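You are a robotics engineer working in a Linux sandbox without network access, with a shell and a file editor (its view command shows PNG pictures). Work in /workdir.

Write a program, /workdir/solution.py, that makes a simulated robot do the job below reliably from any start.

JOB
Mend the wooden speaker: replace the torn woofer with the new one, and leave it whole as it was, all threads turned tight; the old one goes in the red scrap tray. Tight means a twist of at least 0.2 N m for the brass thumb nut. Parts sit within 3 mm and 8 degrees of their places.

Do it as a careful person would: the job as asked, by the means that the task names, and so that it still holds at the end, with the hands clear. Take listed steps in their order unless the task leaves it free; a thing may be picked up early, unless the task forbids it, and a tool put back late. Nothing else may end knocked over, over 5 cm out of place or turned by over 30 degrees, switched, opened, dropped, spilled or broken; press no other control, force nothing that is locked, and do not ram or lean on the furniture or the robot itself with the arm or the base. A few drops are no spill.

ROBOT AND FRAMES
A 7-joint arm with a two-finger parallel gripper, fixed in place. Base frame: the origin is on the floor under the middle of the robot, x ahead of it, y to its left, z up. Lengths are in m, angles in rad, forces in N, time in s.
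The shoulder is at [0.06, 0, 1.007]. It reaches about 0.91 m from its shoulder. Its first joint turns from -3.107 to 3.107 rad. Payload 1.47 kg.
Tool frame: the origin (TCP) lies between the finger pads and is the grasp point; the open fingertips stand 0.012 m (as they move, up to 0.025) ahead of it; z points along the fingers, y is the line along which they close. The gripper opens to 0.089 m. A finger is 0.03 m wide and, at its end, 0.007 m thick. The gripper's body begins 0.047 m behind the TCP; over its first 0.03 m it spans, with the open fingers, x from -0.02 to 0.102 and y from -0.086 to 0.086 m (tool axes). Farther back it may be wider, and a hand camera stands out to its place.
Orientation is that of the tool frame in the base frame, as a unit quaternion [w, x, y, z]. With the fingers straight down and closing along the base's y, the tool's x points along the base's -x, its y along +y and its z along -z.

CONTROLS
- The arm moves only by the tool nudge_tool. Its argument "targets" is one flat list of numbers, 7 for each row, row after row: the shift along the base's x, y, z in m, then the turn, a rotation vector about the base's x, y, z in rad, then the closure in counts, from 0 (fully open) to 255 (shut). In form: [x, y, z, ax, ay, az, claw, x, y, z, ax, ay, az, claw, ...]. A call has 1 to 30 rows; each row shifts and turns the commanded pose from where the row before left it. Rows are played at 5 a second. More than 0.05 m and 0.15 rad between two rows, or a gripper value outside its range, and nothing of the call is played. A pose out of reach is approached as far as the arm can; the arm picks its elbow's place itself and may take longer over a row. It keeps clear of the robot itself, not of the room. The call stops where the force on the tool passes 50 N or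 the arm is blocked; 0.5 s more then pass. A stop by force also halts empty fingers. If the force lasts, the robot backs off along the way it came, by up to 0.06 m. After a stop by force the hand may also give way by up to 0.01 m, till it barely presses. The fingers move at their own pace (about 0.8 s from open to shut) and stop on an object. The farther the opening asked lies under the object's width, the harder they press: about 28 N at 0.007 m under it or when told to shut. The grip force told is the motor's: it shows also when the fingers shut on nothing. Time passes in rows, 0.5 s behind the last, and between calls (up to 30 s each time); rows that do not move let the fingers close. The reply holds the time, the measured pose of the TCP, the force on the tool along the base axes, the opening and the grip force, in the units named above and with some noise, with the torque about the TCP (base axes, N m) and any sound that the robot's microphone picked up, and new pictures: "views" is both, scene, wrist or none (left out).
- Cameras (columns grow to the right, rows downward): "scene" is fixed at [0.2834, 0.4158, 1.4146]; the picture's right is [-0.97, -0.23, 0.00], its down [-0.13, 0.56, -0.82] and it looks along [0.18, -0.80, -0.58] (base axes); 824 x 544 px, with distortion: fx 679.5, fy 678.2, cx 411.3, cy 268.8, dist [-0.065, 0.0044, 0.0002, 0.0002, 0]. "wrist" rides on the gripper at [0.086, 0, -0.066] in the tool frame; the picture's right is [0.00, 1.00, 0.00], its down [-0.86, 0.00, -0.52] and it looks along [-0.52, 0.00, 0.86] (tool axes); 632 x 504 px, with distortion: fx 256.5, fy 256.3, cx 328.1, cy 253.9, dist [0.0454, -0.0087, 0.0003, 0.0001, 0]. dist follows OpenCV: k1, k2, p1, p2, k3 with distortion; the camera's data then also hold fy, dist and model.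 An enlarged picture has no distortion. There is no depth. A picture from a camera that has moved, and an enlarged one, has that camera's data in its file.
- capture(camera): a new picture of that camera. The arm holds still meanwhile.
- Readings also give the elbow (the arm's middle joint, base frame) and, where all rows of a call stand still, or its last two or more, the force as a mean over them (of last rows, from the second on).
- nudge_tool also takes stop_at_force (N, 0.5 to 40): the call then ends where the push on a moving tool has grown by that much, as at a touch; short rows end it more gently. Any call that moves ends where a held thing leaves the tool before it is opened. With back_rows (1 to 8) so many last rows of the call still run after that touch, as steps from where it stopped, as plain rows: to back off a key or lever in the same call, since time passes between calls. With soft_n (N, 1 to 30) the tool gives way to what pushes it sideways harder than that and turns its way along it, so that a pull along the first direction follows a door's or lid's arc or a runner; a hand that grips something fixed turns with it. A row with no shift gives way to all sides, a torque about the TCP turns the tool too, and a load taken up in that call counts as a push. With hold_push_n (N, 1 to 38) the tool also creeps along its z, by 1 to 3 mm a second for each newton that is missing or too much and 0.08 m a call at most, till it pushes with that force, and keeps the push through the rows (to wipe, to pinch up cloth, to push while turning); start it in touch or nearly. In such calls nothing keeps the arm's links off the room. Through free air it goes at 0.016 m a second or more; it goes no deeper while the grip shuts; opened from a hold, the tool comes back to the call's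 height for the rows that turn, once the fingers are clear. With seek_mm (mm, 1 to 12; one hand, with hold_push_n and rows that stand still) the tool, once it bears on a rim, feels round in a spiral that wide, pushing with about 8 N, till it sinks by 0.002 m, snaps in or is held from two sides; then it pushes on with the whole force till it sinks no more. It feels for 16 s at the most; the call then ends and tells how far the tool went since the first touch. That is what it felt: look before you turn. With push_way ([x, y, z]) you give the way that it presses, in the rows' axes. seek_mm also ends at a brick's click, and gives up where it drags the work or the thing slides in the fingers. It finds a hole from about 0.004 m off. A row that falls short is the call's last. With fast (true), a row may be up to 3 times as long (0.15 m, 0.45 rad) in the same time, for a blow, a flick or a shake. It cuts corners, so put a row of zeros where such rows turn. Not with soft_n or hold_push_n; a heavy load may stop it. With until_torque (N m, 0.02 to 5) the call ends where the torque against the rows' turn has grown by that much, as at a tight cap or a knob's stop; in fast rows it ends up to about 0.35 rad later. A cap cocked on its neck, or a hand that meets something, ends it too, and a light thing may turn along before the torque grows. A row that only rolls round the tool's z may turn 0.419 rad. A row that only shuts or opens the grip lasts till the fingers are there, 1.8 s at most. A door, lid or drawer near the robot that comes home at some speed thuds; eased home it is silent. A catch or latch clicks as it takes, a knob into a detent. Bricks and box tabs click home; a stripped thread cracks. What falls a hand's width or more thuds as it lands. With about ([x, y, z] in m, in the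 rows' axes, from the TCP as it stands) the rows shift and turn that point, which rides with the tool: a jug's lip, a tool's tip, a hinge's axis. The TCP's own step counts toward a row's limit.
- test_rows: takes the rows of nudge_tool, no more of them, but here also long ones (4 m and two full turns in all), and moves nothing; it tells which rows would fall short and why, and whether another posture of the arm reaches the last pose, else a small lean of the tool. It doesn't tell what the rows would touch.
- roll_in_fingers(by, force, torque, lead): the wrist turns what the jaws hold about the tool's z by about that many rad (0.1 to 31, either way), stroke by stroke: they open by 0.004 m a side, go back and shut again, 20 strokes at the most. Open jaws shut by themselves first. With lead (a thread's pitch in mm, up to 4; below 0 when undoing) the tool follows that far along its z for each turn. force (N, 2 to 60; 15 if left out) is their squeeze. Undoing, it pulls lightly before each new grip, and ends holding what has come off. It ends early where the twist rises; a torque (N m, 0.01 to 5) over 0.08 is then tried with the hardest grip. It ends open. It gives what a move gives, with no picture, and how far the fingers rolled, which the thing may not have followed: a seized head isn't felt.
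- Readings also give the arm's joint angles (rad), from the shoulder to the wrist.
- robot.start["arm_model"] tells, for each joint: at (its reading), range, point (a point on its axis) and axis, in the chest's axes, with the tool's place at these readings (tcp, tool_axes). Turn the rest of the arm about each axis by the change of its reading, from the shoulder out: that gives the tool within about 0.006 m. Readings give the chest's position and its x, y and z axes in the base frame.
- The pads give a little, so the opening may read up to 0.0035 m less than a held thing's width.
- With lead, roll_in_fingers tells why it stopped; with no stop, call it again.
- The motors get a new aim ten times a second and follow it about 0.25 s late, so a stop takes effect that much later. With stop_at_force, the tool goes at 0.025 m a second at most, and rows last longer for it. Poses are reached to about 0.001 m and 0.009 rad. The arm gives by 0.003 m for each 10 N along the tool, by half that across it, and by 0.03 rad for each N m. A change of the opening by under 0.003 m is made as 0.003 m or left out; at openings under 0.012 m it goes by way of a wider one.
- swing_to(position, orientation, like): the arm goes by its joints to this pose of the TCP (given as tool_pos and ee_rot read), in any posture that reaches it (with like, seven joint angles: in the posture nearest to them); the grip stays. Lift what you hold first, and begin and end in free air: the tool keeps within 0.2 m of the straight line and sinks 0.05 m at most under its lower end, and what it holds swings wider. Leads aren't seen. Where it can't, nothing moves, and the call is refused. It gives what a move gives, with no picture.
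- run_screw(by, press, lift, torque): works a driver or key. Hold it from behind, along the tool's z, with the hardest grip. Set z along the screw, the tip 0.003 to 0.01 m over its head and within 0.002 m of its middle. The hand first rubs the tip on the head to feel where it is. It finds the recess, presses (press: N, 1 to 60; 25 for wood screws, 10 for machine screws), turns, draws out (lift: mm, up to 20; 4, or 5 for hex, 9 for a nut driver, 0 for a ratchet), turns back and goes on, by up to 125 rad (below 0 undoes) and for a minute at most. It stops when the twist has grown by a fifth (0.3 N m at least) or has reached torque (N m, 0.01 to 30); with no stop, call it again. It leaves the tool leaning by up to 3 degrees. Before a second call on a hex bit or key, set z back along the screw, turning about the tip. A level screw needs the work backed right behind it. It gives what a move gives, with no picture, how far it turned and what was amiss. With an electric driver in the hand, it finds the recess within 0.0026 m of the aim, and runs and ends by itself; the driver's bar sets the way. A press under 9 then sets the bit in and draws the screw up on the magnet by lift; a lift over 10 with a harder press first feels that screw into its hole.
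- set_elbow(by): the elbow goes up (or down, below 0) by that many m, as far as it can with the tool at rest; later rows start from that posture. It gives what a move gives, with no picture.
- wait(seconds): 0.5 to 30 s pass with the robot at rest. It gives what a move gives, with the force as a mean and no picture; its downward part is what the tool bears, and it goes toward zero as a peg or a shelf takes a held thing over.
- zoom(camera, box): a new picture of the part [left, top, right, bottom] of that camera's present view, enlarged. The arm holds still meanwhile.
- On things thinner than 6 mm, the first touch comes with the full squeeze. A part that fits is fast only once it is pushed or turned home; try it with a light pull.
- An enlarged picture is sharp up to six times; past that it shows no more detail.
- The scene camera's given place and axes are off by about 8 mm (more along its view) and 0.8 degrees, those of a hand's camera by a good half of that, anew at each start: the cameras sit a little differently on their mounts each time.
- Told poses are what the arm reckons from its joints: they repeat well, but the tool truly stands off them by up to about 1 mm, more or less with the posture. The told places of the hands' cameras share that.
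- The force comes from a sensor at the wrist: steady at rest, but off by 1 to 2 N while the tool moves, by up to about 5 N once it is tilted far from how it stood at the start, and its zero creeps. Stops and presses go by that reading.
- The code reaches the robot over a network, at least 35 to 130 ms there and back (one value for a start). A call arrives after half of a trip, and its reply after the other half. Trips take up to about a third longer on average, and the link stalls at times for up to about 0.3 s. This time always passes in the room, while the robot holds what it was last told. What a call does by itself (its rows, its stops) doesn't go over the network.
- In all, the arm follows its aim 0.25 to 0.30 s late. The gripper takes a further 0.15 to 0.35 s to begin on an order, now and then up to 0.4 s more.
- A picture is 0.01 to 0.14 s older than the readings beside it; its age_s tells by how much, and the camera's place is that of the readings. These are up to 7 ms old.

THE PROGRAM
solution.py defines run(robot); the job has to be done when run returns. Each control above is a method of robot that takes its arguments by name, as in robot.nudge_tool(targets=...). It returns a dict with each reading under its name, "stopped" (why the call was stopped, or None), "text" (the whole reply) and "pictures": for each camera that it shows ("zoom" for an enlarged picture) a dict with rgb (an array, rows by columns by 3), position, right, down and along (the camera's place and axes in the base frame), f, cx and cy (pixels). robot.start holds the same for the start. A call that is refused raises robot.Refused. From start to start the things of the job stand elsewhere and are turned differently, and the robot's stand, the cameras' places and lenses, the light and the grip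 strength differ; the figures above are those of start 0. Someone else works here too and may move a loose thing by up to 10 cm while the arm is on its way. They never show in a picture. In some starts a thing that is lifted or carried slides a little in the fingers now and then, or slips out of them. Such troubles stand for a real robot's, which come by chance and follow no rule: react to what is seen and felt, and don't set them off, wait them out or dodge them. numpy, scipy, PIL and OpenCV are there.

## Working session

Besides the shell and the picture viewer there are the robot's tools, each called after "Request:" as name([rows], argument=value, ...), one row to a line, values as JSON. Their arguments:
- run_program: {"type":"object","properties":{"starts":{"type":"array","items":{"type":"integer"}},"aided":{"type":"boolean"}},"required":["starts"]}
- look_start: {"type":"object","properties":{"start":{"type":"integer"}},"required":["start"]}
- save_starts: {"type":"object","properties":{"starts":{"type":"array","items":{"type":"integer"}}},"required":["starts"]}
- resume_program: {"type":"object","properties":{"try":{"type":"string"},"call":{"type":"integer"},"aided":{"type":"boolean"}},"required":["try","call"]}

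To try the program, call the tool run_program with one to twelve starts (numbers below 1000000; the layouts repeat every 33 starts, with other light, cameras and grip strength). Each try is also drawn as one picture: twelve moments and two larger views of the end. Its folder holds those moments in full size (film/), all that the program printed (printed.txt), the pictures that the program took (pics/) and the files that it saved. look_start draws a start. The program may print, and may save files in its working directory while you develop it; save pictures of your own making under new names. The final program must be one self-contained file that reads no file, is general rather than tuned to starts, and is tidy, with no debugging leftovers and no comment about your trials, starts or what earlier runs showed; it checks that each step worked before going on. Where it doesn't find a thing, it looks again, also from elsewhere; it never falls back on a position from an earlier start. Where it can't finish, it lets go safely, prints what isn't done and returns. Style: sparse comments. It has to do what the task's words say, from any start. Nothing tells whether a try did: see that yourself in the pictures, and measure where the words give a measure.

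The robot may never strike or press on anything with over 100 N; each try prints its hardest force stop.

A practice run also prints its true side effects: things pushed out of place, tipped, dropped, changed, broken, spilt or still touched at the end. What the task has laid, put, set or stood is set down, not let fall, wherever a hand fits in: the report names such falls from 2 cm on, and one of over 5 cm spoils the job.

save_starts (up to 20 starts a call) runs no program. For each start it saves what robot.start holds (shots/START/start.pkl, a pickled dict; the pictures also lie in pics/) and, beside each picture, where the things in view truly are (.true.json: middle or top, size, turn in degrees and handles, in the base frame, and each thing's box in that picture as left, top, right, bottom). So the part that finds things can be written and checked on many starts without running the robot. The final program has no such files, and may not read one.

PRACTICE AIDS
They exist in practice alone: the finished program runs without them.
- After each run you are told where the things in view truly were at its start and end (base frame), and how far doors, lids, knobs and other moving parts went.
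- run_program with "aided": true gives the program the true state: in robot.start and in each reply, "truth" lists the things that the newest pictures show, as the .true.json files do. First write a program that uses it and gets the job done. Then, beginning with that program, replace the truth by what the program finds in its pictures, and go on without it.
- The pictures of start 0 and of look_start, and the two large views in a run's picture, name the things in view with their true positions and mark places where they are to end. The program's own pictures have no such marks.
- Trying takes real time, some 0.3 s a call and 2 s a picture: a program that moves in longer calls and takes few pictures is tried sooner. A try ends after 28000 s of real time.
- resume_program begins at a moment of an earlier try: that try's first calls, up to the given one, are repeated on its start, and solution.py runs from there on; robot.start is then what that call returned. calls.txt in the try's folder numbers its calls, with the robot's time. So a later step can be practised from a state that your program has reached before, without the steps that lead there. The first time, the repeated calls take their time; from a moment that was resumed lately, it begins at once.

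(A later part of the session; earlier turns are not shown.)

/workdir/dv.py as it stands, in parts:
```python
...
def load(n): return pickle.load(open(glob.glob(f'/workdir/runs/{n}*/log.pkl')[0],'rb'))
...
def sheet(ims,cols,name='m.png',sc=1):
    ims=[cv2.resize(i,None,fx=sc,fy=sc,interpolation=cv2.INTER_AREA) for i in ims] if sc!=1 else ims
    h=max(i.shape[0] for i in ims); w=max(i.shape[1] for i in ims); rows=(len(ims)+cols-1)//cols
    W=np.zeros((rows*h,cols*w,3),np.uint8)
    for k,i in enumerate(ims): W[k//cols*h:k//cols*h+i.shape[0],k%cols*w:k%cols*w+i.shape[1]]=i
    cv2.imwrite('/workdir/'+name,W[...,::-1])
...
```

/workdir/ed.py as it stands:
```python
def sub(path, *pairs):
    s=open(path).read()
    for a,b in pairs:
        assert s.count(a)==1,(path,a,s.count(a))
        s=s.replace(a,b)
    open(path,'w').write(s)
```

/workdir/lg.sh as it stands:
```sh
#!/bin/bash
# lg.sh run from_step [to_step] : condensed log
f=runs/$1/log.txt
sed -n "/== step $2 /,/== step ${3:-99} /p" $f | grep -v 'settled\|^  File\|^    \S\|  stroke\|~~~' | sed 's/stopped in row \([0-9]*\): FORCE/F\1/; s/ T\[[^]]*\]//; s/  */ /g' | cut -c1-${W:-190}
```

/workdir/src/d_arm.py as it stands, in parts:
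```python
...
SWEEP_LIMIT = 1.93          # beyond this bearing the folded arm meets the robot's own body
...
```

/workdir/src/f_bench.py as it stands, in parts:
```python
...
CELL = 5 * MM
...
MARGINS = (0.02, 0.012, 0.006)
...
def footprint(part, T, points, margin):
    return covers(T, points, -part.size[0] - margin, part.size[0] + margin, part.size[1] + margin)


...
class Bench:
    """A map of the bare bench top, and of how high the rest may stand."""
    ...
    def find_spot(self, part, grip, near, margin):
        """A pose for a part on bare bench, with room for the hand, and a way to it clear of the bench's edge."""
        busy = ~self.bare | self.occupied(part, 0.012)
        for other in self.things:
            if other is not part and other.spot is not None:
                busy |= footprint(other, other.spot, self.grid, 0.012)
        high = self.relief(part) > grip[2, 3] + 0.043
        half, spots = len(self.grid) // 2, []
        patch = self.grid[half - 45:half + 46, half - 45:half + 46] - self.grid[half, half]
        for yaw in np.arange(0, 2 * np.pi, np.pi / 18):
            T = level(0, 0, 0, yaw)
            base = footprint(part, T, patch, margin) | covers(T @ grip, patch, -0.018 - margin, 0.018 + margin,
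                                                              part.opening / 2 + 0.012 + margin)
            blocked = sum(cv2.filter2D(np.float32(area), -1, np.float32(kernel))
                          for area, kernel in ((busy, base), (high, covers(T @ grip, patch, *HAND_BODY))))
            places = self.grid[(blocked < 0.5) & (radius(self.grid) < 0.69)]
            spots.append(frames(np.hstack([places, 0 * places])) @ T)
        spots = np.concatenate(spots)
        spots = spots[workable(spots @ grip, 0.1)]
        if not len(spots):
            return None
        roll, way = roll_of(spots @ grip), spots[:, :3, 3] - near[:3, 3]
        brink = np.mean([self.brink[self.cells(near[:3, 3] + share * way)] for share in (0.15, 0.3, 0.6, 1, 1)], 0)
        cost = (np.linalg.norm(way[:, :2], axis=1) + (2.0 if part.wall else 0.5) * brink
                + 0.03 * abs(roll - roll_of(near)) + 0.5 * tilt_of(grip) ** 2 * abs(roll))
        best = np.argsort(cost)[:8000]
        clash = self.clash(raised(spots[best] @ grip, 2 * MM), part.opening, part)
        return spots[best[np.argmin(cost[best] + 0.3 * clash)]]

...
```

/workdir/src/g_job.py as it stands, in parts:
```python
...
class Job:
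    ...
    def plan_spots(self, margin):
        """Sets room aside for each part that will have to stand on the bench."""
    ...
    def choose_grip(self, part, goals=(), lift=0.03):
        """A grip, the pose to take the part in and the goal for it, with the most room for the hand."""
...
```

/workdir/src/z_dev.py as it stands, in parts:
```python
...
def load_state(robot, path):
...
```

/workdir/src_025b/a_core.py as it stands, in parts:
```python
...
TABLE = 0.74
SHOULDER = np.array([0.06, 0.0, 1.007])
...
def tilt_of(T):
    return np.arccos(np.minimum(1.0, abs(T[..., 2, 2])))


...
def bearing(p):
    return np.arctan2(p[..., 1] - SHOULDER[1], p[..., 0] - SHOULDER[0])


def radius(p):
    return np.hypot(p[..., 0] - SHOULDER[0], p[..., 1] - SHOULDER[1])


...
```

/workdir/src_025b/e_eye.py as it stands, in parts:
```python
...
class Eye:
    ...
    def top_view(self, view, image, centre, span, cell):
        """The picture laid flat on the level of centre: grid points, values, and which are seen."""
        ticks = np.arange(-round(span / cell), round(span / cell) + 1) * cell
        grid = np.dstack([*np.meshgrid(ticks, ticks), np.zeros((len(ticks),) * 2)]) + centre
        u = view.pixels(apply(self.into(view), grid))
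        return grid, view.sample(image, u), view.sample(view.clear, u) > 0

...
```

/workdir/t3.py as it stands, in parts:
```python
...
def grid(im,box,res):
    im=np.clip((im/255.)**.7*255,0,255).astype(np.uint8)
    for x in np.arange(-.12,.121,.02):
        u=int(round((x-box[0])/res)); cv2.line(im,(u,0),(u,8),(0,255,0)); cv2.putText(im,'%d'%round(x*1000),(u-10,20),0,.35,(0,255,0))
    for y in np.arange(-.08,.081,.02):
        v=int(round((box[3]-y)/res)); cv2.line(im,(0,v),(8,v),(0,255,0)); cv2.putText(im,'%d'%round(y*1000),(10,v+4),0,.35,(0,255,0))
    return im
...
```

Request:
run_program(starts=[77,83,88,89,93,94,95,96,98,44,50,56], aided=true)

```text
start 77: the program ran to its end; ended at 1337 s after 682 calls; force stops 0; side effects: none; picture: runs/027_start77/film.png
truly, at the start (base frame, m): speaker cabinet middle [0.607, 0.118, 0.796], turned -50.0 degrees; woofer middle [0.792, 0.292, 0.774], turned 172.0 degrees; clamp ring middle [0.584, 0.146, 0.832], turned -50.0 degrees; brass thumb nut middle [0.532, 0.101, 0.845], turned -50.0 degrees; brass thumb nut middle [0.637, 0.19, 0.845], turned -50.0 degrees; red terminal cap middle [0.621, 0.075, 0.836], turned -50.0 degrees; black terminal cap middle [0.648, 0.098, 0.836], turned -50.0 degrees; wire guard middle [0.607, 0.118, 0.852], turned -50.0 degrees; torn woofer middle [0.595, 0.133, 0.806], turned -50.0 degrees; scrap tray top [0.569, 0.435, 0.744], turned -45.0 degrees; red scrap tray middle [0.569, 0.435, 0.755], turned -45.0 degrees
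truly, at the end (base frame, m): speaker cabinet middle [0.607, 0.118, 0.796], turned -50.0 degrees; woofer middle [0.595, 0.133, 0.806], turned -49.0 degrees; clamp ring middle [0.584, 0.146, 0.832], turned -50.0 degrees; brass thumb nut middle [0.531, 0.101, 0.845], turned -180.0 degrees; brass thumb nut middle [0.636, 0.19, 0.845], turned -41.0 degrees; red terminal cap middle [0.621, 0.075, 0.836], turned -38.0 degrees; black terminal cap middle [0.648, 0.098, 0.836], turned -68.0 degrees; wire guard middle [0.607, 0.118, 0.852], turned -50.0 degrees; torn woofer middle [0.57, 0.436, 0.778], turned -44.0 degrees; scrap tray top [0.569, 0.435, 0.744], turned -45.0 degrees; red scrap tray middle [0.569, 0.435, 0.755], turned -45.0 degrees
the hand was stopped on its way; trying again
the thumb nut is not where it was; trying again
the hand was stopped on its way; trying again
done

start 83: the program ran to its end; ended at 667 s after 349 calls; force stops 0; side effects: none; picture: runs/027_start83/film.png
truly, at the start (base frame, m): speaker cabinet middle [0.461, 0.43, 0.796], turned -5.0 degrees; woofer middle [0.54, 0.638, 0.774], turned 126.0 degrees; clamp ring middle [0.425, 0.433, 0.832], turned -5.0 degrees; brass thumb nut middle [0.419, 0.364, 0.845], turned -5.0 degrees; brass thumb nut middle [0.431, 0.501, 0.845], turned -5.0 degrees; red terminal cap middle [0.501, 0.408, 0.836], turned -5.0 degrees; black terminal cap middle [0.504, 0.444, 0.836], turned -5.0 degrees; wire guard middle [0.461, 0.43, 0.852], turned -5.0 degrees; torn woofer middle [0.441, 0.431, 0.806], turned -5.0 degrees; scrap tray top [0.195, 0.56, 0.744], turned 0.0 degrees; red scrap tray middle [0.195, 0.56, 0.755], turned 0.0 degrees
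truly, at the end (base frame, m): speaker cabinet middle [0.46, 0.43, 0.796], turned -5.0 degrees; woofer middle [-0.365, 0.364, 0.774], turned -90.0 degrees; clamp ring middle [0.236, 0.355, 0.746], turned 9.0 degrees; brass thumb nut middle [0.024, 0.67, 0.747], turned 72.0 degrees; brass thumb nut middle [0.379, 0.609, 0.747], turned 68.0 degrees; red terminal cap middle [0.665, 0.33, 0.749], turned -10.0 degrees; black terminal cap middle [0.106, 0.386, 0.749], turned 0.0 degrees; wire guard middle [-0.035, 0.485, 0.768], turned 90.0 degrees; torn woofer middle [0.195, 0.56, 0.778], turned 0.0 degrees; scrap tray top [0.195, 0.56, 0.744], turned 0.0 degrees; green channel board middle [-0.227, 0.55, 0.756], turned 0.0 degrees; blue channel board middle [-0.163, 0.55, 0.756], turned 0.0 degrees
the hand was stopped on its way; trying again
the hand was stopped on its way; trying again
the hand was stopped on its way; trying again
the hand was stopped on its way; trying again
the hand was stopped on its way; trying again
the hand was stopped on its way; trying again
the hand was stopped on its way; trying again
the hand was stopped on its way; trying again
FAILED Unfinished('one step went wrong time after time')

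start 88: the program ran to its end; ended at 1067 s after 582 calls; force stops 0; side effects: none; picture: runs/027_start88/film.png
truly, at the start (base frame, m): speaker cabinet middle [0.381, 0.365, 0.796], turned 5.0 degrees; woofer middle [0.664, 0.513, 0.774], turned -114.0 degrees; clamp ring middle [0.345, 0.361, 0.832], turned 5.0 degrees; brass thumb nut middle [0.352, 0.292, 0.845], turned 5.0 degrees; brass thumb nut middle [0.339, 0.43, 0.845], turned 5.0 degrees; red terminal cap middle [0.425, 0.351, 0.836], turned 5.0 degrees; black terminal cap middle [0.421, 0.386, 0.836], turned 5.0 degrees; wire guard middle [0.381, 0.365, 0.852], turned 5.0 degrees; torn woofer middle [0.362, 0.363, 0.806], turned 5.0 degrees; scrap tray top [0.195, 0.56, 0.744], turned 0.0 degrees; blue channel board middle [-0.163, 0.55, 0.756], turned 0.0 degrees; red scrap tray middle [0.195, 0.56, 0.755], turned 0.0 degrees; green channel board middle [-0.227, 0.55, 0.756], turned 0.0 degrees; needle meter middle [-0.17, 0.655, 0.751], turned 0.0 degrees
truly, at the end (base frame, m): speaker cabinet middle [0.381, 0.364, 0.796], turned 5.0 degrees; woofer middle [0.361, 0.363, 0.806], turned 5.0 degrees; clamp ring middle [0.345, 0.361, 0.832], turned -175.0 degrees; brass thumb nut middle [0.351, 0.292, 0.845], turned -80.0 degrees; brass thumb nut middle [0.338, 0.429, 0.845], turned 51.0 degrees; red terminal cap middle [0.424, 0.35, 0.836], turned 51.0 degrees; black terminal cap middle [0.421, 0.386, 0.836], turned 19.0 degrees; wire guard middle [0.381, 0.364, 0.852], turned 5.0 degrees; torn woofer middle [0.195, 0.56, 0.778], turned 0.0 degrees; scrap tray top [0.195, 0.56, 0.744], turned 0.0 degrees; red scrap tray middle [0.195, 0.56, 0.755], turned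 0.0 degrees
done

start 89: the program ran to its end; ended at 1098 s after 566 calls; force stops 0; side effects: none; picture: runs/027_start89/film.png
truly, at the start (base frame, m): speaker cabinet middle [0.667, 0.038, 0.796], turned -56.0 degrees; woofer middle [0.906, -0.104, 0.774], turned 101.0 degrees; clamp ring middle [0.646, 0.068, 0.832], turned -56.0 degrees; brass thumb nut middle [0.589, 0.029, 0.845], turned -56.0 degrees; brass thumb nut middle [0.703, 0.107, 0.845], turned -56.0 degrees; red terminal cap middle [0.676, -0.006, 0.836], turned -56.0 degrees; black terminal cap middle [0.705, 0.014, 0.836], turned -56.0 degrees; wire guard middle [0.667, 0.038, 0.852], turned -56.0 degrees; torn woofer middle [0.656, 0.055, 0.806], turned -56.0 degrees; scrap tray top [0.675, 0.329, 0.744], turned -45.0 degrees
truly, at the end (base frame, m): speaker cabinet middle [0.666, 0.039, 0.796], turned -55.0 degrees; woofer middle [0.656, 0.055, 0.806], turned -56.0 degrees; clamp ring middle [0.647, 0.068, 0.832], turned -55.0 degrees; brass thumb nut middle [0.589, 0.029, 0.845], turned 112.0 degrees; brass thumb nut middle [0.703, 0.107, 0.845], turned 1.0 degrees; red terminal cap middle [0.675, -0.006, 0.836], turned -44.0 degrees; black terminal cap middle [0.705, 0.014, 0.836], turned 2.0 degrees; wire guard middle [0.666, 0.039, 0.852], turned -55.0 degrees; torn woofer middle [0.676, 0.329, 0.778], turned -45.0 degrees; scrap tray top [0.675, 0.329, 0.744], turned -45.0 degrees; red scrap tray middle [0.675, 0.329, 0.755], turned -45.0 degrees
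done

start 93: the program ran to its end; ended at 1188 s after 612 calls; force stops 0; side effects: none; picture: runs/027_start93/film.png
truly, at the start (base frame, m): speaker cabinet middle [0.627, -0.067, 0.796], turned -50.0 degrees; woofer middle [0.861, 0.047, 0.774], turned -87.0 degrees; clamp ring middle [0.604, -0.039, 0.832], turned -50.0 degrees; brass thumb nut middle [0.551, -0.083, 0.845], turned -50.0 degrees; brass thumb nut middle [0.657, 0.005, 0.845], turned -50.0 degrees; red terminal cap middle [0.64, -0.111, 0.836], turned -50.0 degrees; black terminal cap middle [0.667, -0.088, 0.836], turned -50.0 degrees; wire guard middle [0.627, -0.067, 0.852], turned -50.0 degrees; torn woofer middle [0.614, -0.052, 0.806], turned -50.0 degrees; scrap tray top [0.605, 0.258, 0.744], turned -45.0 degrees; red scrap tray middle [0.605, 0.258, 0.755], turned -45.0 degrees; blue channel board middle [0.344, 0.504, 0.756], turned -45.0 degrees; needle meter middle [0.414, 0.583, 0.751], turned -45.0 degrees; green channel board middle [0.299, 0.549, 0.756], turned -45.0 degrees
truly, at the end (base frame, m): speaker cabinet middle [0.626, -0.067, 0.796], turned -50.0 degrees; woofer middle [0.614, -0.053, 0.806], turned -50.0 degrees; clamp ring middle [0.604, -0.039, 0.832], turned -50.0 degrees; brass thumb nut middle [0.55, -0.083, 0.845], turned -149.0 degrees; brass thumb nut middle [0.656, 0.005, 0.845], turned 19.0 degrees; red terminal cap middle [0.639, -0.111, 0.836], turned 84.0 degrees; black terminal cap middle [0.667, -0.088, 0.836], turned 17.0 degrees; wire guard middle [0.626, -0.067, 0.852], turned -50.0 degrees; torn woofer middle [0.605, 0.258, 0.778], turned -45.0 degrees; scrap tray top [0.605, 0.258, 0.744], turned -45.0 degrees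; red scrap tray middle [0.605, 0.258, 0.755], turned -45.0 degrees
the hand was stopped on its way; trying again
the hand was stopped on its way; trying again
done

start 94: the program ran to its end; ended at 1144 s after 570 calls; force stops 0; side effects: none; picture: runs/027_start94/film.png
truly, at the start (base frame, m): speaker cabinet middle [0.692, -0.071, 0.796], turned -40.0 degrees; woofer middle [0.777, 0.121, 0.774], turned -146.0 degrees; clamp ring middle [0.665, -0.048, 0.832], turned -40.0 degrees; brass thumb nut middle [0.62, -0.1, 0.845], turned -40.0 degrees; brass thumb nut middle [0.71, 0.005, 0.845], turned -40.0 degrees; red terminal cap middle [0.713, -0.112, 0.836], turned -40.0 degrees; black terminal cap middle [0.736, -0.085, 0.836], turned -40.0 degrees; wire guard middle [0.692, -0.071, 0.852], turned -40.0 degrees; torn woofer middle [0.677, -0.058, 0.806], turned -40.0 degrees; scrap tray top [0.569, 0.294, 0.744], turned -45.0 degrees
truly, at the end (base frame, m): speaker cabinet middle [0.692, -0.071, 0.796], turned -40.0 degrees; woofer middle [0.677, -0.058, 0.806], turned -41.0 degrees; clamp ring middle [0.665, -0.047, 0.832], turned -41.0 degrees; brass thumb nut middle [0.62, -0.1, 0.845], turned -105.0 degrees; brass thumb nut middle [0.709, 0.005, 0.845], turned -11.0 degrees; red terminal cap middle [0.712, -0.112, 0.836], turned -156.0 degrees; black terminal cap middle [0.736, -0.085, 0.836], turned -28.0 degrees; wire guard middle [0.692, -0.071, 0.852], turned -40.0 degrees; torn woofer middle [0.57, 0.294, 0.778], turned -45.0 degrees; scrap tray top [0.569, 0.294, 0.744], turned -45.0 degrees; body sleeve middle [0.997, -0.177, 0.775], turned -45.0 degrees
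done

start 95: the program ran to its end; ended at 1044 s after 553 calls; force stops 0; side effects: none; picture: runs/027_start95/film.png
truly, at the start (base frame, m): speaker cabinet middle [0.624, 0.027, 0.796], turned -41.0 degrees; woofer middle [0.838, 0.094, 0.774], turned -120.0 degrees; clamp ring middle [0.597, 0.05, 0.832], turned -41.0 degrees; brass thumb nut middle [0.552, -0.001, 0.845], turned -41.0 degrees; brass thumb nut middle [0.643, 0.102, 0.845], turned -41.0 degrees; red terminal cap middle [0.644, -0.015, 0.836], turned -41.0 degrees; black terminal cap middle [0.668, 0.012, 0.836], turned -41.0 degrees; wire guard middle [0.624, 0.027, 0.852], turned -41.0 degrees; torn woofer middle [0.61, 0.039, 0.806], turned -41.0 degrees; scrap tray top [0.498, 0.364, 0.744], turned -45.0 degrees
truly, at the end (base frame, m): speaker cabinet middle [0.624, 0.026, 0.796], turned -41.0 degrees; woofer middle [0.61, 0.039, 0.806], turned -41.0 degrees; clamp ring middle [0.598, 0.05, 0.832], turned -41.0 degrees; brass thumb nut middle [0.552, -0.002, 0.845], turned -178.0 degrees; brass thumb nut middle [0.643, 0.102, 0.845], turned -43.0 degrees; red terminal cap middle [0.644, -0.015, 0.836], turned 150.0 degrees; black terminal cap middle [0.668, 0.012, 0.836], turned -16.0 degrees; wire guard middle [0.624, 0.026, 0.852], turned -41.0 degrees; torn woofer middle [0.499, 0.364, 0.778], turned -45.0 degrees; scrap tray top [0.498, 0.364, 0.744], turned -45.0 degrees; body sleeve middle [0.926, -0.106, 0.775], turned -45.0 degrees; red scrap tray middle [0.498, 0.364, 0.755], turned -45.0 degrees
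done

start 96: the program ran to its end; ended at 1072 s after 582 calls; force stops 0; side effects: none; picture: runs/027_start96/film.png
truly, at the start (base frame, m): speaker cabinet middle [0.227, 0.368, 0.796], turned -6.0 degrees; woofer middle [0.553, 0.396, 0.774], turned -92.0 degrees; clamp ring middle [0.191, 0.372, 0.832], turned -6.0 degrees; brass thumb nut middle [0.183, 0.304, 0.845], turned -6.0 degrees; brass thumb nut middle [0.198, 0.441, 0.845], turned -6.0 degrees; red terminal cap middle [0.266, 0.346, 0.836], turned -6.0 degrees; black terminal cap middle [0.27, 0.382, 0.836], turned -6.0 degrees; wire guard middle [0.227, 0.368, 0.852], turned -6.0 degrees; torn woofer middle [0.207, 0.37, 0.806], turned -6.0 degrees; scrap tray top [0.383, 0.594, 0.744], turned -20.0 degrees; blue channel board middle [-0.163, 0.55, 0.756], turned 0.0 degrees
truly, at the end (base frame, m): speaker cabinet middle [0.227, 0.368, 0.796], turned -6.0 degrees; woofer middle [0.208, 0.37, 0.806], turned -7.0 degrees; clamp ring middle [0.191, 0.373, 0.832], turned -6.0 degrees; brass thumb nut middle [0.183, 0.303, 0.845], turned 55.0 degrees; brass thumb nut middle [0.198, 0.441, 0.845], turned -138.0 degrees; red terminal cap middle [0.266, 0.346, 0.836], turned -1.0 degrees; black terminal cap middle [0.27, 0.382, 0.836], turned -12.0 degrees; wire guard middle [0.227, 0.368, 0.852], turned -6.0 degrees; torn woofer middle [0.383, 0.591, 0.778], turned -20.0 degrees; scrap tray top [0.383, 0.594, 0.744], turned -20.0 degrees; red scrap tray middle [0.383, 0.594, 0.755], turned -20.0 degrees
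the new woofer is not where it was; trying again
done

start 98: the program ran to its end; ended at 1023 s after 538 calls; force stops 0; side effects: none; picture: runs/027_start98/film.png
truly, at the start (base frame, m): speaker cabinet middle [0.554, 0.175, 0.796], turned -36.0 degrees; woofer middle [0.815, 0.105, 0.774], turned -149.0 degrees; clamp ring middle [0.525, 0.196, 0.832], turned -36.0 degrees; brass thumb nut middle [0.484, 0.14, 0.845], turned -36.0 degrees; brass thumb nut middle [0.565, 0.252, 0.845], turned -36.0 degrees; red terminal cap middle [0.577, 0.136, 0.836], turned -36.0 degrees; black terminal cap middle [0.599, 0.165, 0.836], turned -36.0 degrees; wire guard middle [0.554, 0.175, 0.852], turned -36.0 degrees; torn woofer middle [0.538, 0.186, 0.806], turned -36.0 degrees; scrap tray top [0.569, 0.435, 0.744], turned -45.0 degrees
truly, at the end (base frame, m): speaker cabinet middle [0.553, 0.175, 0.796], turned -36.0 degrees; woofer middle [0.538, 0.186, 0.806], turned -36.0 degrees; clamp ring middle [0.525, 0.196, 0.832], turned -36.0 degrees; brass thumb nut middle [0.484, 0.14, 0.845], turned 24.0 degrees; brass thumb nut middle [0.565, 0.252, 0.845], turned -49.0 degrees; red terminal cap middle [0.577, 0.136, 0.836], turned -30.0 degrees; black terminal cap middle [0.598, 0.165, 0.836], turned 6.0 degrees; wire guard middle [0.553, 0.175, 0.852], turned -36.0 degrees; torn woofer middle [0.57, 0.434, 0.778], turned -45.0 degrees; scrap tray top [0.569, 0.435, 0.744], turned -45.0 degrees; red scrap tray middle [0.569, 0.435, 0.755], turned -45.0 degrees
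done

start 44: the program ran to its end; ended at 1110 s after 570 calls; force stops 0; side effects: none; picture: runs/027_start44/film.png
truly, at the start (base frame, m): speaker cabinet middle [0.607, 0.118, 0.796], turned -50.0 degrees; woofer middle [0.792, 0.292, 0.774], turned 172.0 degrees; clamp ring middle [0.584, 0.146, 0.832], turned -50.0 degrees; brass thumb nut middle [0.532, 0.101, 0.845], turned -50.0 degrees; brass thumb nut middle [0.637, 0.19, 0.845], turned -50.0 degrees; red terminal cap middle [0.621, 0.075, 0.836], turned -50.0 degrees; black terminal cap middle [0.648, 0.098, 0.836], turned -50.0 degrees; wire guard middle [0.607, 0.118, 0.852], turned -50.0 degrees; torn woofer middle [0.595, 0.133, 0.806], turned -50.0 degrees; scrap tray top [0.569, 0.435, 0.744], turned -45.0 degrees
truly, at the end (base frame, m): speaker cabinet middle [0.607, 0.119, 0.796], turned -50.0 degrees; woofer middle [0.595, 0.133, 0.806], turned -50.0 degrees; clamp ring middle [0.584, 0.146, 0.832], turned -50.0 degrees; brass thumb nut middle [0.531, 0.101, 0.845], turned -6.0 degrees; brass thumb nut middle [0.637, 0.191, 0.845], turned -69.0 degrees; red terminal cap middle [0.621, 0.075, 0.836], turned -61.0 degrees; black terminal cap middle [0.648, 0.098, 0.836], turned 154.0 degrees; wire guard middle [0.607, 0.119, 0.852], turned -50.0 degrees; torn woofer middle [0.569, 0.435, 0.778], turned -45.0 degrees; scrap tray top [0.569, 0.435, 0.744], turned -45.0 degrees; red scrap tray middle [0.569, 0.435, 0.755], turned -45.0 degrees
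the clamp ring is not where it was; trying again
done

start 50: the program ran to its end; ended at 757 s after 394 calls; force stops 0; side effects: none; picture: runs/027_start50/film.png
truly, at the start (base frame, m): speaker cabinet middle [0.461, 0.43, 0.796], turned -5.0 degrees; woofer middle [0.54, 0.638, 0.774], turned 126.0 degrees; clamp ring middle [0.425, 0.433, 0.832], turned -5.0 degrees; brass thumb nut middle [0.419, 0.364, 0.845], turned -5.0 degrees; brass thumb nut middle [0.431, 0.501, 0.845], turned -5.0 degrees; red terminal cap middle [0.501, 0.408, 0.836], turned -5.0 degrees; black terminal cap middle [0.504, 0.444, 0.836], turned -5.0 degrees; wire guard middle [0.461, 0.43, 0.852], turned -5.0 degrees; torn woofer middle [0.441, 0.431, 0.806], turned -5.0 degrees; scrap tray top [0.195, 0.56, 0.744], turned 0.0 degrees
truly, at the end (base frame, m): speaker cabinet middle [0.46, 0.43, 0.796], turned -5.0 degrees; woofer middle [-0.378, 0.359, 0.774], turned -100.0 degrees; clamp ring middle [0.236, 0.355, 0.746], turned 9.0 degrees; brass thumb nut middle [0.105, 0.415, 0.747], turned 31.0 degrees; brass thumb nut middle [0.37, 0.615, 0.747], turned 130.0 degrees; red terminal cap middle [0.006, 0.66, 0.749], turned 50.0 degrees; black terminal cap middle [0.444, 0.295, 0.749], turned -90.0 degrees; wire guard middle [-0.034, 0.486, 0.768], turned 90.0 degrees; torn woofer middle [0.195, 0.56, 0.778], turned 0.0 degrees; scrap tray top [0.195, 0.56, 0.744], turned 0.0 degrees; green channel board middle [-0.227, 0.55, 0.756], turned 0.0 degrees; blue channel board middle [-0.163, 0.55, 0.756], turned 0.0 degrees
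the hand was stopped on its way; trying again
the hand was stopped on its way; trying again
the hand was stopped on its way; trying again
the hand was stopped on its way; trying again
the hand was stopped on its way; trying again
the hand was stopped on its way; trying again
the hand was stopped on its way; trying again
the hand was stopped on its way; trying again
FAILED Unfinished('one step went wrong time after time')

start 56: the program ran to its end; ended at 1068 s after 561 calls; force stops 0; side effects: none; picture: runs/027_start56/film.png
truly, at the start (base frame, m): speaker cabinet middle [0.667, 0.038, 0.796], turned -56.0 degrees; woofer middle [0.906, -0.104, 0.774], turned 101.0 degrees; clamp ring middle [0.646, 0.068, 0.832], turned -56.0 degrees; brass thumb nut middle [0.589, 0.029, 0.845], turned -56.0 degrees; brass thumb nut middle [0.703, 0.107, 0.845], turned -56.0 degrees; red terminal cap middle [0.676, -0.006, 0.836], turned -56.0 degrees; black terminal cap middle [0.705, 0.014, 0.836], turned -56.0 degrees; wire guard middle [0.667, 0.038, 0.852], turned -56.0 degrees; torn woofer middle [0.656, 0.055, 0.806], turned -56.0 degrees; scrap tray top [0.675, 0.329, 0.744], turned -45.0 degrees
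truly, at the end (base frame, m): speaker cabinet middle [0.666, 0.038, 0.796], turned -55.0 degrees; woofer middle [0.655, 0.054, 0.806], turned -56.0 degrees; clamp ring middle [0.646, 0.068, 0.832], turned -55.0 degrees; brass thumb nut middle [0.589, 0.029, 0.845], turned -64.0 degrees; brass thumb nut middle [0.702, 0.107, 0.845], turned -30.0 degrees; red terminal cap middle [0.675, -0.007, 0.836], turned -44.0 degrees; black terminal cap middle [0.705, 0.014, 0.836], turned -14.0 degrees; wire guard middle [0.666, 0.038, 0.852], turned -55.0 degrees; torn woofer middle [0.676, 0.329, 0.778], turned -45.0 degrees; scrap tray top [0.675, 0.329, 0.744], turned -45.0 degrees; red scrap tray middle [0.675, 0.329, 0.755], turned -45.0 degrees
done
```

```bash
cd /workdir && grep -n 'spot ' runs/027_start83/log.txt | cut -c1-160; W=260 ./lg.sh 027_start83 8 | head -50
```

```text
15:  26    52 spot wire guard (-0.0350 0.4850 0.7400 y90.0 t0.0) 0.02
16:  26    52 spot clamp ring (0.2350 0.3550 0.7400 y10.0 t0.0) 0.02
17:  26    52 spot new woofer (-0.3650 0.3800 0.7400 y-90.0 t0.0) 0.02
18:  26    52 spot thumb nut (0.3800 0.6100 0.7400 y20.0 t0.0) 0.02
19:  26    52 spot thumb nut (0.0250 0.6700 0.7400 y40.0 t0.0) 0.02
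20:  26    52 spot red cap (0.6650 0.3300 0.7400 y-40.0 t0.0) 0.02
21:  26    52 spot black cap (0.1050 0.3850 0.7400 y0.0 t0.0) 0.02
 233 460 == step 8 put_on new woofer
 236 465 locate cabinet (0.4605 0.4298 0.7399 y-4.8 t0.0) 0.73 [-0.02 0.34 -0.07 mm | 0.0 -0.0 0.1 deg] true-est [-0.5 0.21 -0.43] yaw -0.2 tilt 0
 236 465 cabinet [-0.07 0.46 0.12 mm | 0.0 -0.0 0.1 deg]
 240 468 locate new woofer (0.5498 0.6253 0.7398 y126.5 t0.0) 0.82 [-0.27 1.11 -0.18 mm | 0.0 0.0 -0.2 deg] true-est [ 0.02 -0.57 -0.32] yaw -0.5 tilt 0
 244 474 last look new woofer [-0.01 0.08 -0.05 mm | -0.0 0.0 -0.0 deg] 0.72 true-est [ 0.07 -0.52 -0.45] yaw -0.4 tilt 0
 246 478 grasp new woofer [0.22 -0.10 0.07 mm | 0.3 0.1 0.1 deg] 0.35 w0.0221 F[ 0.4 -0.3 0.7] j7 -0.27 
 247 480 lift w0.0221 F[-0.2 -0.4 -3.1] j7 -0.26 
 248 481 aside new woofer (-0.3650 0.3800 0.7400 y-90.0 t0.0) (-0.3611 0.3823 0.8143 y-150.1 t20.2) -1.26
 253 500 hold new woofer [-0.03 -0.04 0.12 mm | -0.1 0.2 0.2 deg] 0.74 0.69 true-est [ 0.26 -0.27 -0.32] yaw 0.1 tilt 0
 255 506 lower 3.5 [ 0.23 0.55 -0.28] w0.0221 F[-0.2 -0.5 -1.9] j7 -1.20 F6
 259 514 off course [10.31 0.12 10.69 mm | 4.9 -2.0 -7.4 deg] [ 0.61 1.01 1.82 2.51 -1.44 0.81 0.76]
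 261 515 RETRY the hand was stopped on its way w0.0393 F[-0.2 -0.2 0.2] j7 0.76 out of reach, approached as far as the arm can: row 2 (row 2: the arm would meet the robot's body; short by 0.016 m and 0.0 rad)
 263 517 off course [-595.70 -464.40 62.40 mm | 28.1 23.6 -97.1 deg] [ 0.68 1.25 1.89 2.49 -1.5 1.06 0.76]
 268 523 locate cabinet (0.4605 0.4290 0.7397 y-4.8 t0.0) 0.8 [0.04 -0.44 -0.33 mm | 0.0 0.0 0.1 deg] true-est [-0.5 0.99 -0.17] yaw -0.2 tilt 0
 268 523 cabinet [0.06 -0.34 -0.00 mm | -0.0 -0.0 0.1 deg]
 274 535 off course [2.55 139.44 2.05 mm | -0.3 0.2 0.1 deg] [ 0.39 1.08 2.15 2.46 -1.2 1.01 0.68]
 276 536 RETRY the hand was stopped on its way w0.0393 F[-0.2 0.1 0.1] j7 0.67 
 280 545 locate cabinet (0.4605 0.4295 0.7396 y-4.8 t0.0) 0.79 [-0.04 0.07 -0.37 mm | 0.0 0.0 0.1 deg] true-est [-0.46 0.48 -0.13] yaw -0.2 tilt 0
 280 545 cabinet [-0.04 0.15 -0.05 mm | 0.0 0.0 0.1 deg]
 286 556 off course [2.35 138.57 1.67 mm | -0.3 -0.2 0.2 deg] [ 0.39 1.07 2.15 2.46 -1.19 1.01 0.68]
 288 558 RETRY the hand was stopped on its way w0.0393 F[-0.2 -0.2 0.2] j7 0.68 
 292 566 locate cabinet (0.4607 0.4296 0.7399 y-4.8 t0.0) 0.79 [0.19 0.13 -0.09 mm | 0.0 -0.0 0.1 deg] true-est [-0.69 0.44 -0.41] yaw -0.2 tilt 0
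 292 566 cabinet [0.21 0.19 0.10 mm | 0.0 -0.0 0.1 deg]
 298 578 off course [2.63 138.72 1.50 mm | -0.1 0.1 0.3 deg] [ 0.38 1.06 2.15 2.46 -1.19 1. 0.67]
 300 579 RETRY the hand was stopped on its way w0.0393 F[-0.1 0. 0.3] j7 0.68 
 304 588 locate cabinet (0.4608 0.4294 0.7397 y-4.9 t0.0) 0.8 [0.34 -0.03 -0.33 mm | 0.0 -0.0 0.0 deg] true-est [-0.83 0.61 -0.17] yaw -0.1 tilt 0
 304 588 cabinet [0.36 0.06 -0.03 mm | -0.0 -0.0 0.0 deg]
 310 600 off course [2.23 138.56 1.35 mm | -0.0 0.1 -0.1 deg] [ 0.39 1.08 2.15 2.46 -1.2 1.01 0.67]
 312 601 RETRY the hand was stopped on its way w0.0393 F[-0.1 0. 0.3] j7 0.68 
 316 610 locate cabinet (0.4608 0.4296 0.7399 y-4.7 t0.0) 0.79 [0.28 0.13 -0.09 mm | 0.0 -0.0 0.1 deg] true-est [-0.79 0.44 -0.41] yaw -0.3 tilt 0
 316 610 cabinet [0.29 0.19 0.12 mm | 0.0 -0.0 0.2 deg]
 322 622 off course [2.06 138.79 2.20 mm | -0.2 -0.1 0.2 deg] [ 0.39 1.07 2.14 2.46 -1.2 1.01 0.68]
 324 623 RETRY the hand was stopped on its way w0.0393 F[-0.4 -0.1 0.4] j7 0.67 
 328 632 locate cabinet (0.4607 0.4292 0.7399 y-4.7 t0.0) 0.79 [0.24 -0.19 -0.12 mm | 0.0 -0.0 0.2 deg] true-est [-0.72 0.76 -0.38] yaw -0.3 tilt 0
 328 632 cabinet [0.26 -0.12 0.12 mm | -0.0 -0.0 0.2 deg]
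 334 643 off course [2.27 139.07 1.86 mm | 0.1 -0.1 0.2 deg] [ 0.35 1.03 2.15 2.46 -1.15 0.96 0.65]
 336 644 RETRY the hand was stopped on its way w0.0393 F[-0.4 -0.3 0.3] j7 0.66 
 340 653 locate cabinet (0.4607 0.4293 0.7397 y-4.8 t0.0) 0.79 [0.21 -0.11 -0.30 mm | 0.0 -0.0 0.1 deg] true-est [-0.7 0.67 -0.2 ] yaw -0.2 tilt 0
 340 653 cabinet [0.23 -0.02 -0.00 mm | -0.0 -0.0 0.1 deg]
 346 664 off course [2.63 138.80 1.62 mm | 0.1 0.1 -0.1 deg] [ 0.34 1.02 2.15 2.46 -1.14 0.95 0.64]
 348 666 RETRY the hand was stopped on its way w0.0393 F[-0.1 -0.1 0.1] j7 0.65 
 348 666 Traceback (most recent call last):
<run_path>.Unfinished: one step went wrong time after time
```

View /workdir/runs/027_start83/film.png

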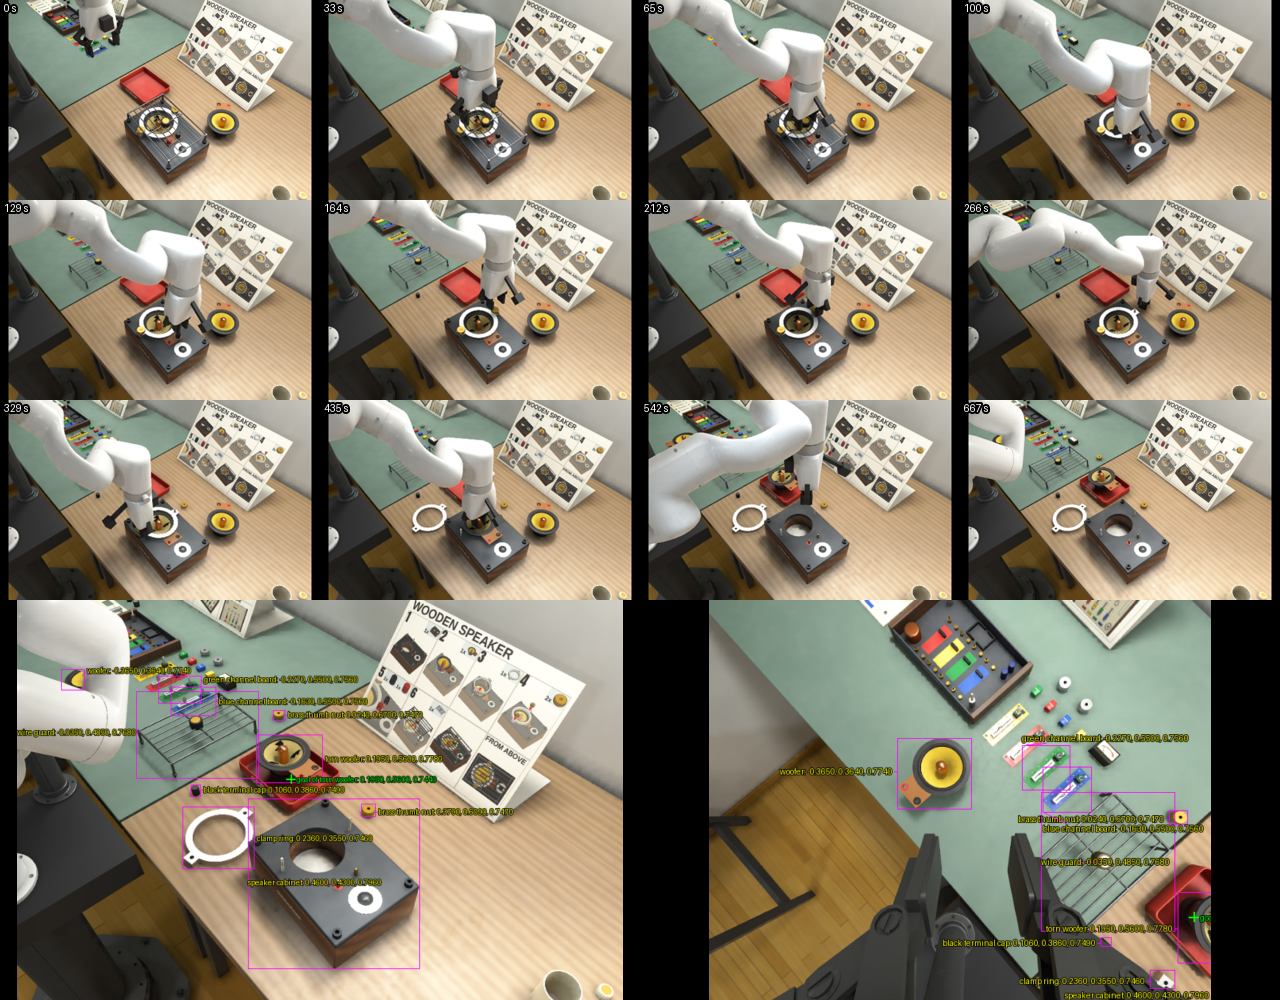

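```bash
cd /workdir && cat runs/026_start83/log.txt; grep -n 'arange\|linspace\|for r, z' runs/026_start83/solution.py | tail -4; cat t13.py
```

```text
b0 1.25 [0.81 0.09 1.5 ]
-2.8 ['stopped', 'text', 'every row is in reach', 'truth', 'pictures'] every row is in reach
0.38 0.77 0 ..........................x.x
2.8  would fall short: row 12 (row 12: the arm would meet the robot's body; short by 0.052 m and 0.105 rad; another posture of the arm reaches the last pose)
0.5 0.77 0 ............................x
0.65 0.77 0 ............................x
0.45 0.81 0.4 ..........................x.x
0.43 1.08 0.72 .........................xxxx
102:    a = (np.arange(n) + 0.5) / n * 2 * np.pi
109:    places = p + (np.arange(n)[:, None] + 0.5) / n * (q - p)
293:        for b in np.arange(-28,29,2)*.1:
from dv import *
import sys
F=pickle.load(open('found.pkl','rb'))
ims=[]
for s in map(int,sys.argv[1:]):
    D=pickle.load(open(glob.glob(f'/workdir/runs/01[234]_start{s}/survey.pkl')[0],'rb'))
    job=Job(types.SimpleNamespace(start=D['start'])); eye=job.eye
    V=[View(P,P['tool'],.089,eye.mount) for P in D['views']]; t0=time.time()
    cab,woof,tray=job.cabinet,job.woofer,job.tray
    job.place_cabinet(F[s]['speaker cabinet']); woof.pose,tray.pose=F[s]['woofer'],F[s]['scrap tray']
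    B=job.bench=Bench(eye,V,cab,tray,job.things)
    for margin in MARGINS:
        if job.plan_spots(margin): break
    else: margin=None
    got=[(p,p.spot,job.choose_grip(p)[0] if p is woof else job.seat_grip(p)) for p in job.things if p.spot is not None]
    print(s,margin,len(got),[round(float(-.07*np.log(B.brink[B.cells(g[1][:3,3])])),2) for g in got],[round(float(gap(g[1],cab.pose)),2) for g in got],flush=True)
    acc=[]
    for v in V:
        g,rgb,seen=eye.top_view(v,v.rgb,np.array([.06,0,TABLE]),.95,CELL); acc.append(np.where(seen[...,None],rgb,np.nan))
    im=np.nan_to_num(np.nanmedian(acc,0)).astype(np.uint8).copy()
    im[B.bare]=im[B.bare]//2+120; im[B.heights>0]//=2
    for p,sp,G in got:
        im[footprint(p,sp,B.grid,0)]=(0,0,255) if p is not woof else (255,0,255)
        m=covers(sp@G,B.grid,*HAND_BODY); im[m&~ndimage.binary_erosion(m)]=(255,0,0)
    c=(cab.pose[:2,3]+tray.pose[:2,3])/2*.8; i,j=int(190+c[1]/CELL),int(190+(c[0]-.06)/CELL); im=np.pad(im,((60,60),(60,60),(0,0)))
    ims.append(im[i+60-105:i+60+105,j+60-105:j+60+105][::-1])
sheet([cv2.resize(i,None,fx=1.3,fy=1.3) for i in ims],6,name='m%s.png'%sys.argv[1])
```

```bash
cd /workdir && cat > t28.py <<'E'
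from dv import *
import sys
# bench map of a dev run, from its state pickle
for run in sys.argv[1:]:
    S=pickle.load(open(f'runs/{run}/state01.pkl','rb'))
    job=load_state(types.SimpleNamespace(wait=lambda seconds:S['start']), f'runs/{run}/state01.pkl'); B=job.bench
    im=np.zeros(B.bare.shape+(3,),np.uint8); im[B.top]=60; im[B.bare]=200; im[B.heights>0]=(120,60,60)
    for t in job.things[:3]: im[footprint(t,t.pose,B.grid,0)]=(0,160,0)
    for p in job.things:
        if p.spot is not None: im[footprint(p,p.spot,B.grid,0)]=(0,0,255) if p is not job.woofer else (255,0,255)
    r=radius(B.grid); im[(abs(r-.69)<.003)|(abs(r-.3)<.003)|(abs(abs(bearing(B.grid))-1.93)*r<.003)]=(255,255,0)
    cv2.imwrite('m.png',cv2.resize(im[::-1,:,::-1],None,fx=2.2,fy=2.2))
E
head -20 dv.py; python t28.py 027_start83
```

```text
import glob,pickle,os
log=lambda *a: None
keep=keepmap=pp=diff=truth=brief=log
exec(''.join(open(f).read() for f in sorted(glob.glob('/workdir/src/[a-y]_*.py'))))
np.set_printoptions(precision=4,suppress=True,linewidth=170)
def load(n): return pickle.load(open(glob.glob(f'/workdir/runs/{n}*/log.pkl')[0],'rb'))
def oldview(P,w=.089,m=None):
    T=np.eye(4); T[:3,:3]=P['tR']; T[:3,3]=P['tp']; return View(P,T,w,M1 if m is None else m)
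def draw(v,shape,T,col=(0,255,0),im=None,g=1):
    im=((v.rgb/255.)**g*255).astype(np.uint8) if im is None else im
    for u in v.outline(shape,T)[0]:
        if abs(u).max()<3000: cv2.circle(im,tuple(int(k) for k in np.round(u*16)),12,col,-1,cv2.LINE_AA,4)
    return im
def sheet(ims,cols,name='m.png',sc=1):
    ims=[cv2.resize(i,None,fx=sc,fy=sc,interpolation=cv2.INTER_AREA) for i in ims] if sc!=1 else ims
    h=max(i.shape[0] for i in ims); w=max(i.shape[1] for i in ims); rows=(len(ims)+cols-1)//cols
    W=np.zeros((rows*h,cols*w,3),np.uint8)
    for k,i in enumerate(ims): W[k//cols*h:k//cols*h+i.shape[0],k%cols*w:k%cols*w+i.shape[1]]=i
    cv2.imwrite('/workdir/'+name,W[...,::-1])
M0=np.eye(4); c_,s_=np.cos(np.radians(31.1)),np.sin(np.radians(31.1)); M0[:3,:3]=np.array([[0,1,0],[-c_,0,-s_],[-s_,0,c_]]).T; M0[:3,3]=[.0864,0,-.067]Traceback (most recent call last):
  File "/workdir/t28.py", line 6, in <module>
    job=load_state(types.SimpleNamespace(wait=lambda seconds:S['start']), f'runs/{run}/state01.pkl'); B=job.bench
        ^^^^^^^^^^
NameError: name 'load_state' is not defined
```

```bash
cd /workdir && cat >> dv.py <<'E'
def state(run,k=1):
    S=pickle.load(open(f'/workdir/runs/{run}/state{k:02d}.pkl','rb'))
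    job=Job(types.SimpleNamespace(start=S['start'])); P=[job.cabinet, job.tray, job.torn, job.woofer, job.ring, job.guard, *job.nuts, *job.caps]
    for p,(pose,spot) in zip(P,S['parts']): p.pose,p.spot=pose,spot
    job.fitted=[P[i] for i in S['fitted']]; job.eye.mount=S['mount']
    B=job.bench=Bench.__new__(Bench); B.__dict__.update(S['bench']); B.things,B.eye,B.cabinet,B.tray=job.things,job.eye,job.cabinet,job.tray
    B.grid=job.eye.top_view(job.eye.lens,job.eye.lens.rgb,np.array([*SHOULDER[:2],TABLE]),0.95,CELL)[0]
    return job
def benchmap(job):
    B=job.bench
    im=np.zeros(B.bare.shape+(3,),np.uint8); im[B.top]=60; im[B.bare]=200; im[B.heights>0]=(120,60,60)
    for t in job.things[:3]: im[footprint(t,t.pose,B.grid,0)]=(0,160,0)
    for p in job.things:
        if p.spot is not None: im[footprint(p,p.spot,B.grid,0)]=(0,0,255) if p is not job.woofer else (255,0,255)
    r=radius(B.grid); im[(abs(r-.69)<.003)|(abs(r-.3)<.003)|(abs(abs(bearing(B.grid))-1.93)*r<.003)]=(255,255,0)
    return im[::-1].copy()
E
cat > t28.py <<'E'
from dv import *
import sys
sheet([cv2.resize(benchmap(state(r)),None,fx=1.6,fy=1.6) for r in sys.argv[1:]],2)
E
python t28.py 027_start83 027_start88
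```

```text
(no output)
```

View /workdir/m.png

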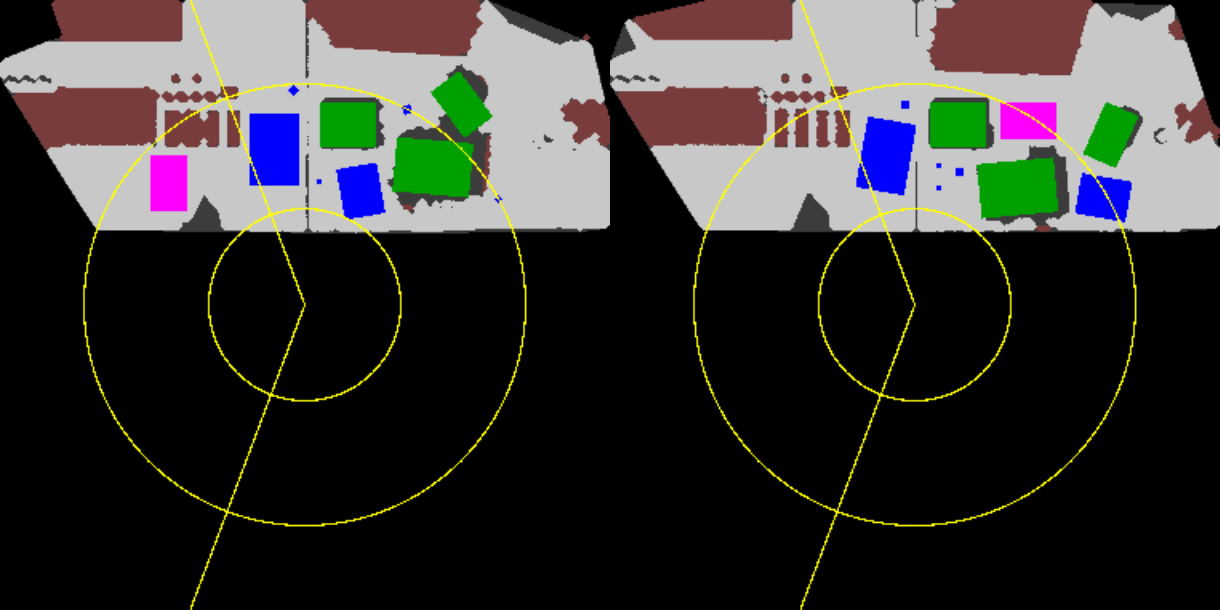

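```bash
cd /workdir && python - <<'E'
from ed import sub
sub('src/f_bench.py',
('''            places = self.grid[(blocked < 0.5) & (radius(self.grid) < 0.69)]
''','''            places = self.grid[(blocked < 0.5) & (radius(self.grid) < 0.69) & (abs(bearing(self.grid)) < SWEEP_LIMIT)]
'''))
E
cat > t29.py <<'E'
from dv import *
import sys,time
ims=[]
for r in sys.argv[1:]:
    job=state(r); t0=time.time()
    for m in MARGINS:
        ok=job.plan_spots(m); print(r,m,ok,[p.name for p in job.things if p.spot is not None],round(time.time()-t0,1))
        if ok: break
    ims.append(cv2.resize(benchmap(job),None,fx=1.6,fy=1.6))
sheet(ims,2)
E
python t29.py 027_start83 027_start50; ls runs/*/state01.pkl | sed 's/.*start\([0-9]*\).*/\1/' | awk '{print $1%33}' | sort -n | uniq | tr '\n' ' '
```

```text
027_start83 0.02 False ['clamp ring', 'wire guard'] 1.0
027_start83 0.012 True ['new woofer', 'clamp ring', 'thumb nut', 'thumb nut', 'red cap', 'black cap', 'wire guard'] 3.7
027_start50 0.02 False ['clamp ring', 'wire guard'] 1.0
027_start50 0.012 True ['new woofer', 'clamp ring', 'thumb nut', 'thumb nut', 'red cap', 'black cap', 'wire guard'] 3.6
0 1 2 3 4 5 6 7 8 9 10 11 12 13 14 15 16 17 18 19 20 21 22 23 24 25 26 27 28 29 30 31 32 
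```

View /workdir/m.png

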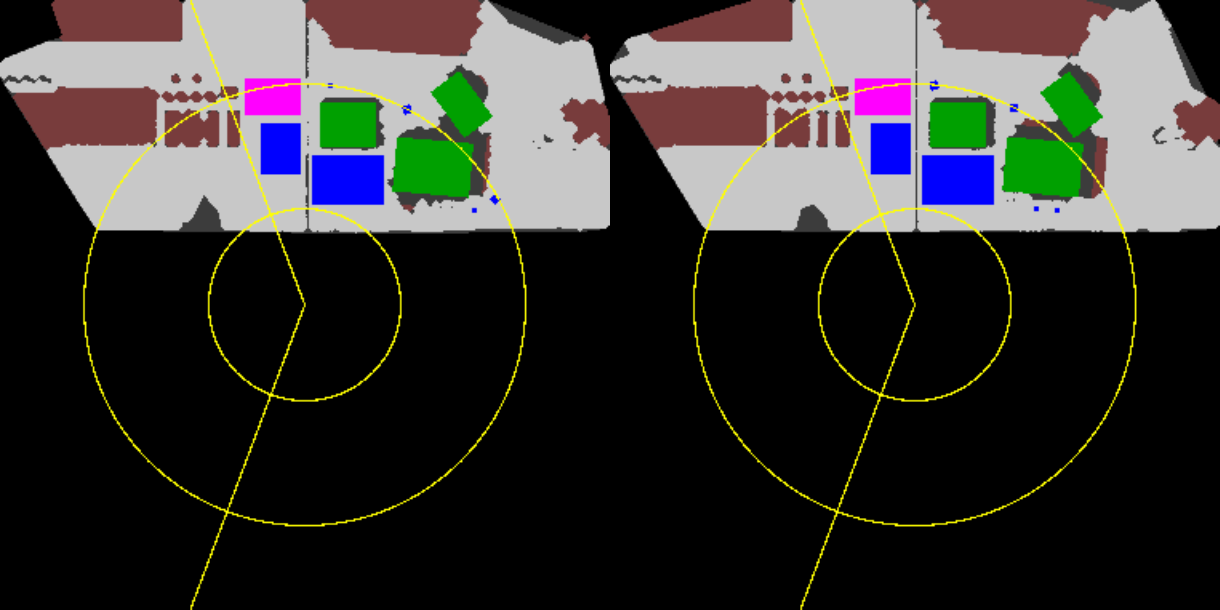

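```bash
cd /workdir && cat > t30.py <<'E'
from dv import *
import sys,time
last={}
for f in sorted(glob.glob('runs/*/state01.pkl')):
    r=f.split('/')[1]; last[int(r.split('start')[1])%33]=r
for l,r in sorted(last.items()):
    try: job=state(r)
    except Exception as e: print(l,r,'skip',e); continue
    for m in MARGINS:
        ok=job.plan_spots(m)
        if ok: break
    g=job.choose_grip(job.woofer)[0]
    print(l,r,m,ok,'woofer r %.2f lean %.2f'%(radius(job.woofer.pose[:3,3]),tilt_of(g)),'bearings',np.round([bearing(p.spot[:3,3]) for p in job.things if p.spot is not None],2),flush=True)
E
python t30.py
```

```text
Traceback (most recent call last):
  File "/workdir/t30.py", line 10, in <module>
    ok=job.plan_spots(m)
  File "<string>", line 1337, in plan_spots
  File "<string>", line 971, in find_spot
AttributeError: 'Bench' object has no attribute 'brink'
```

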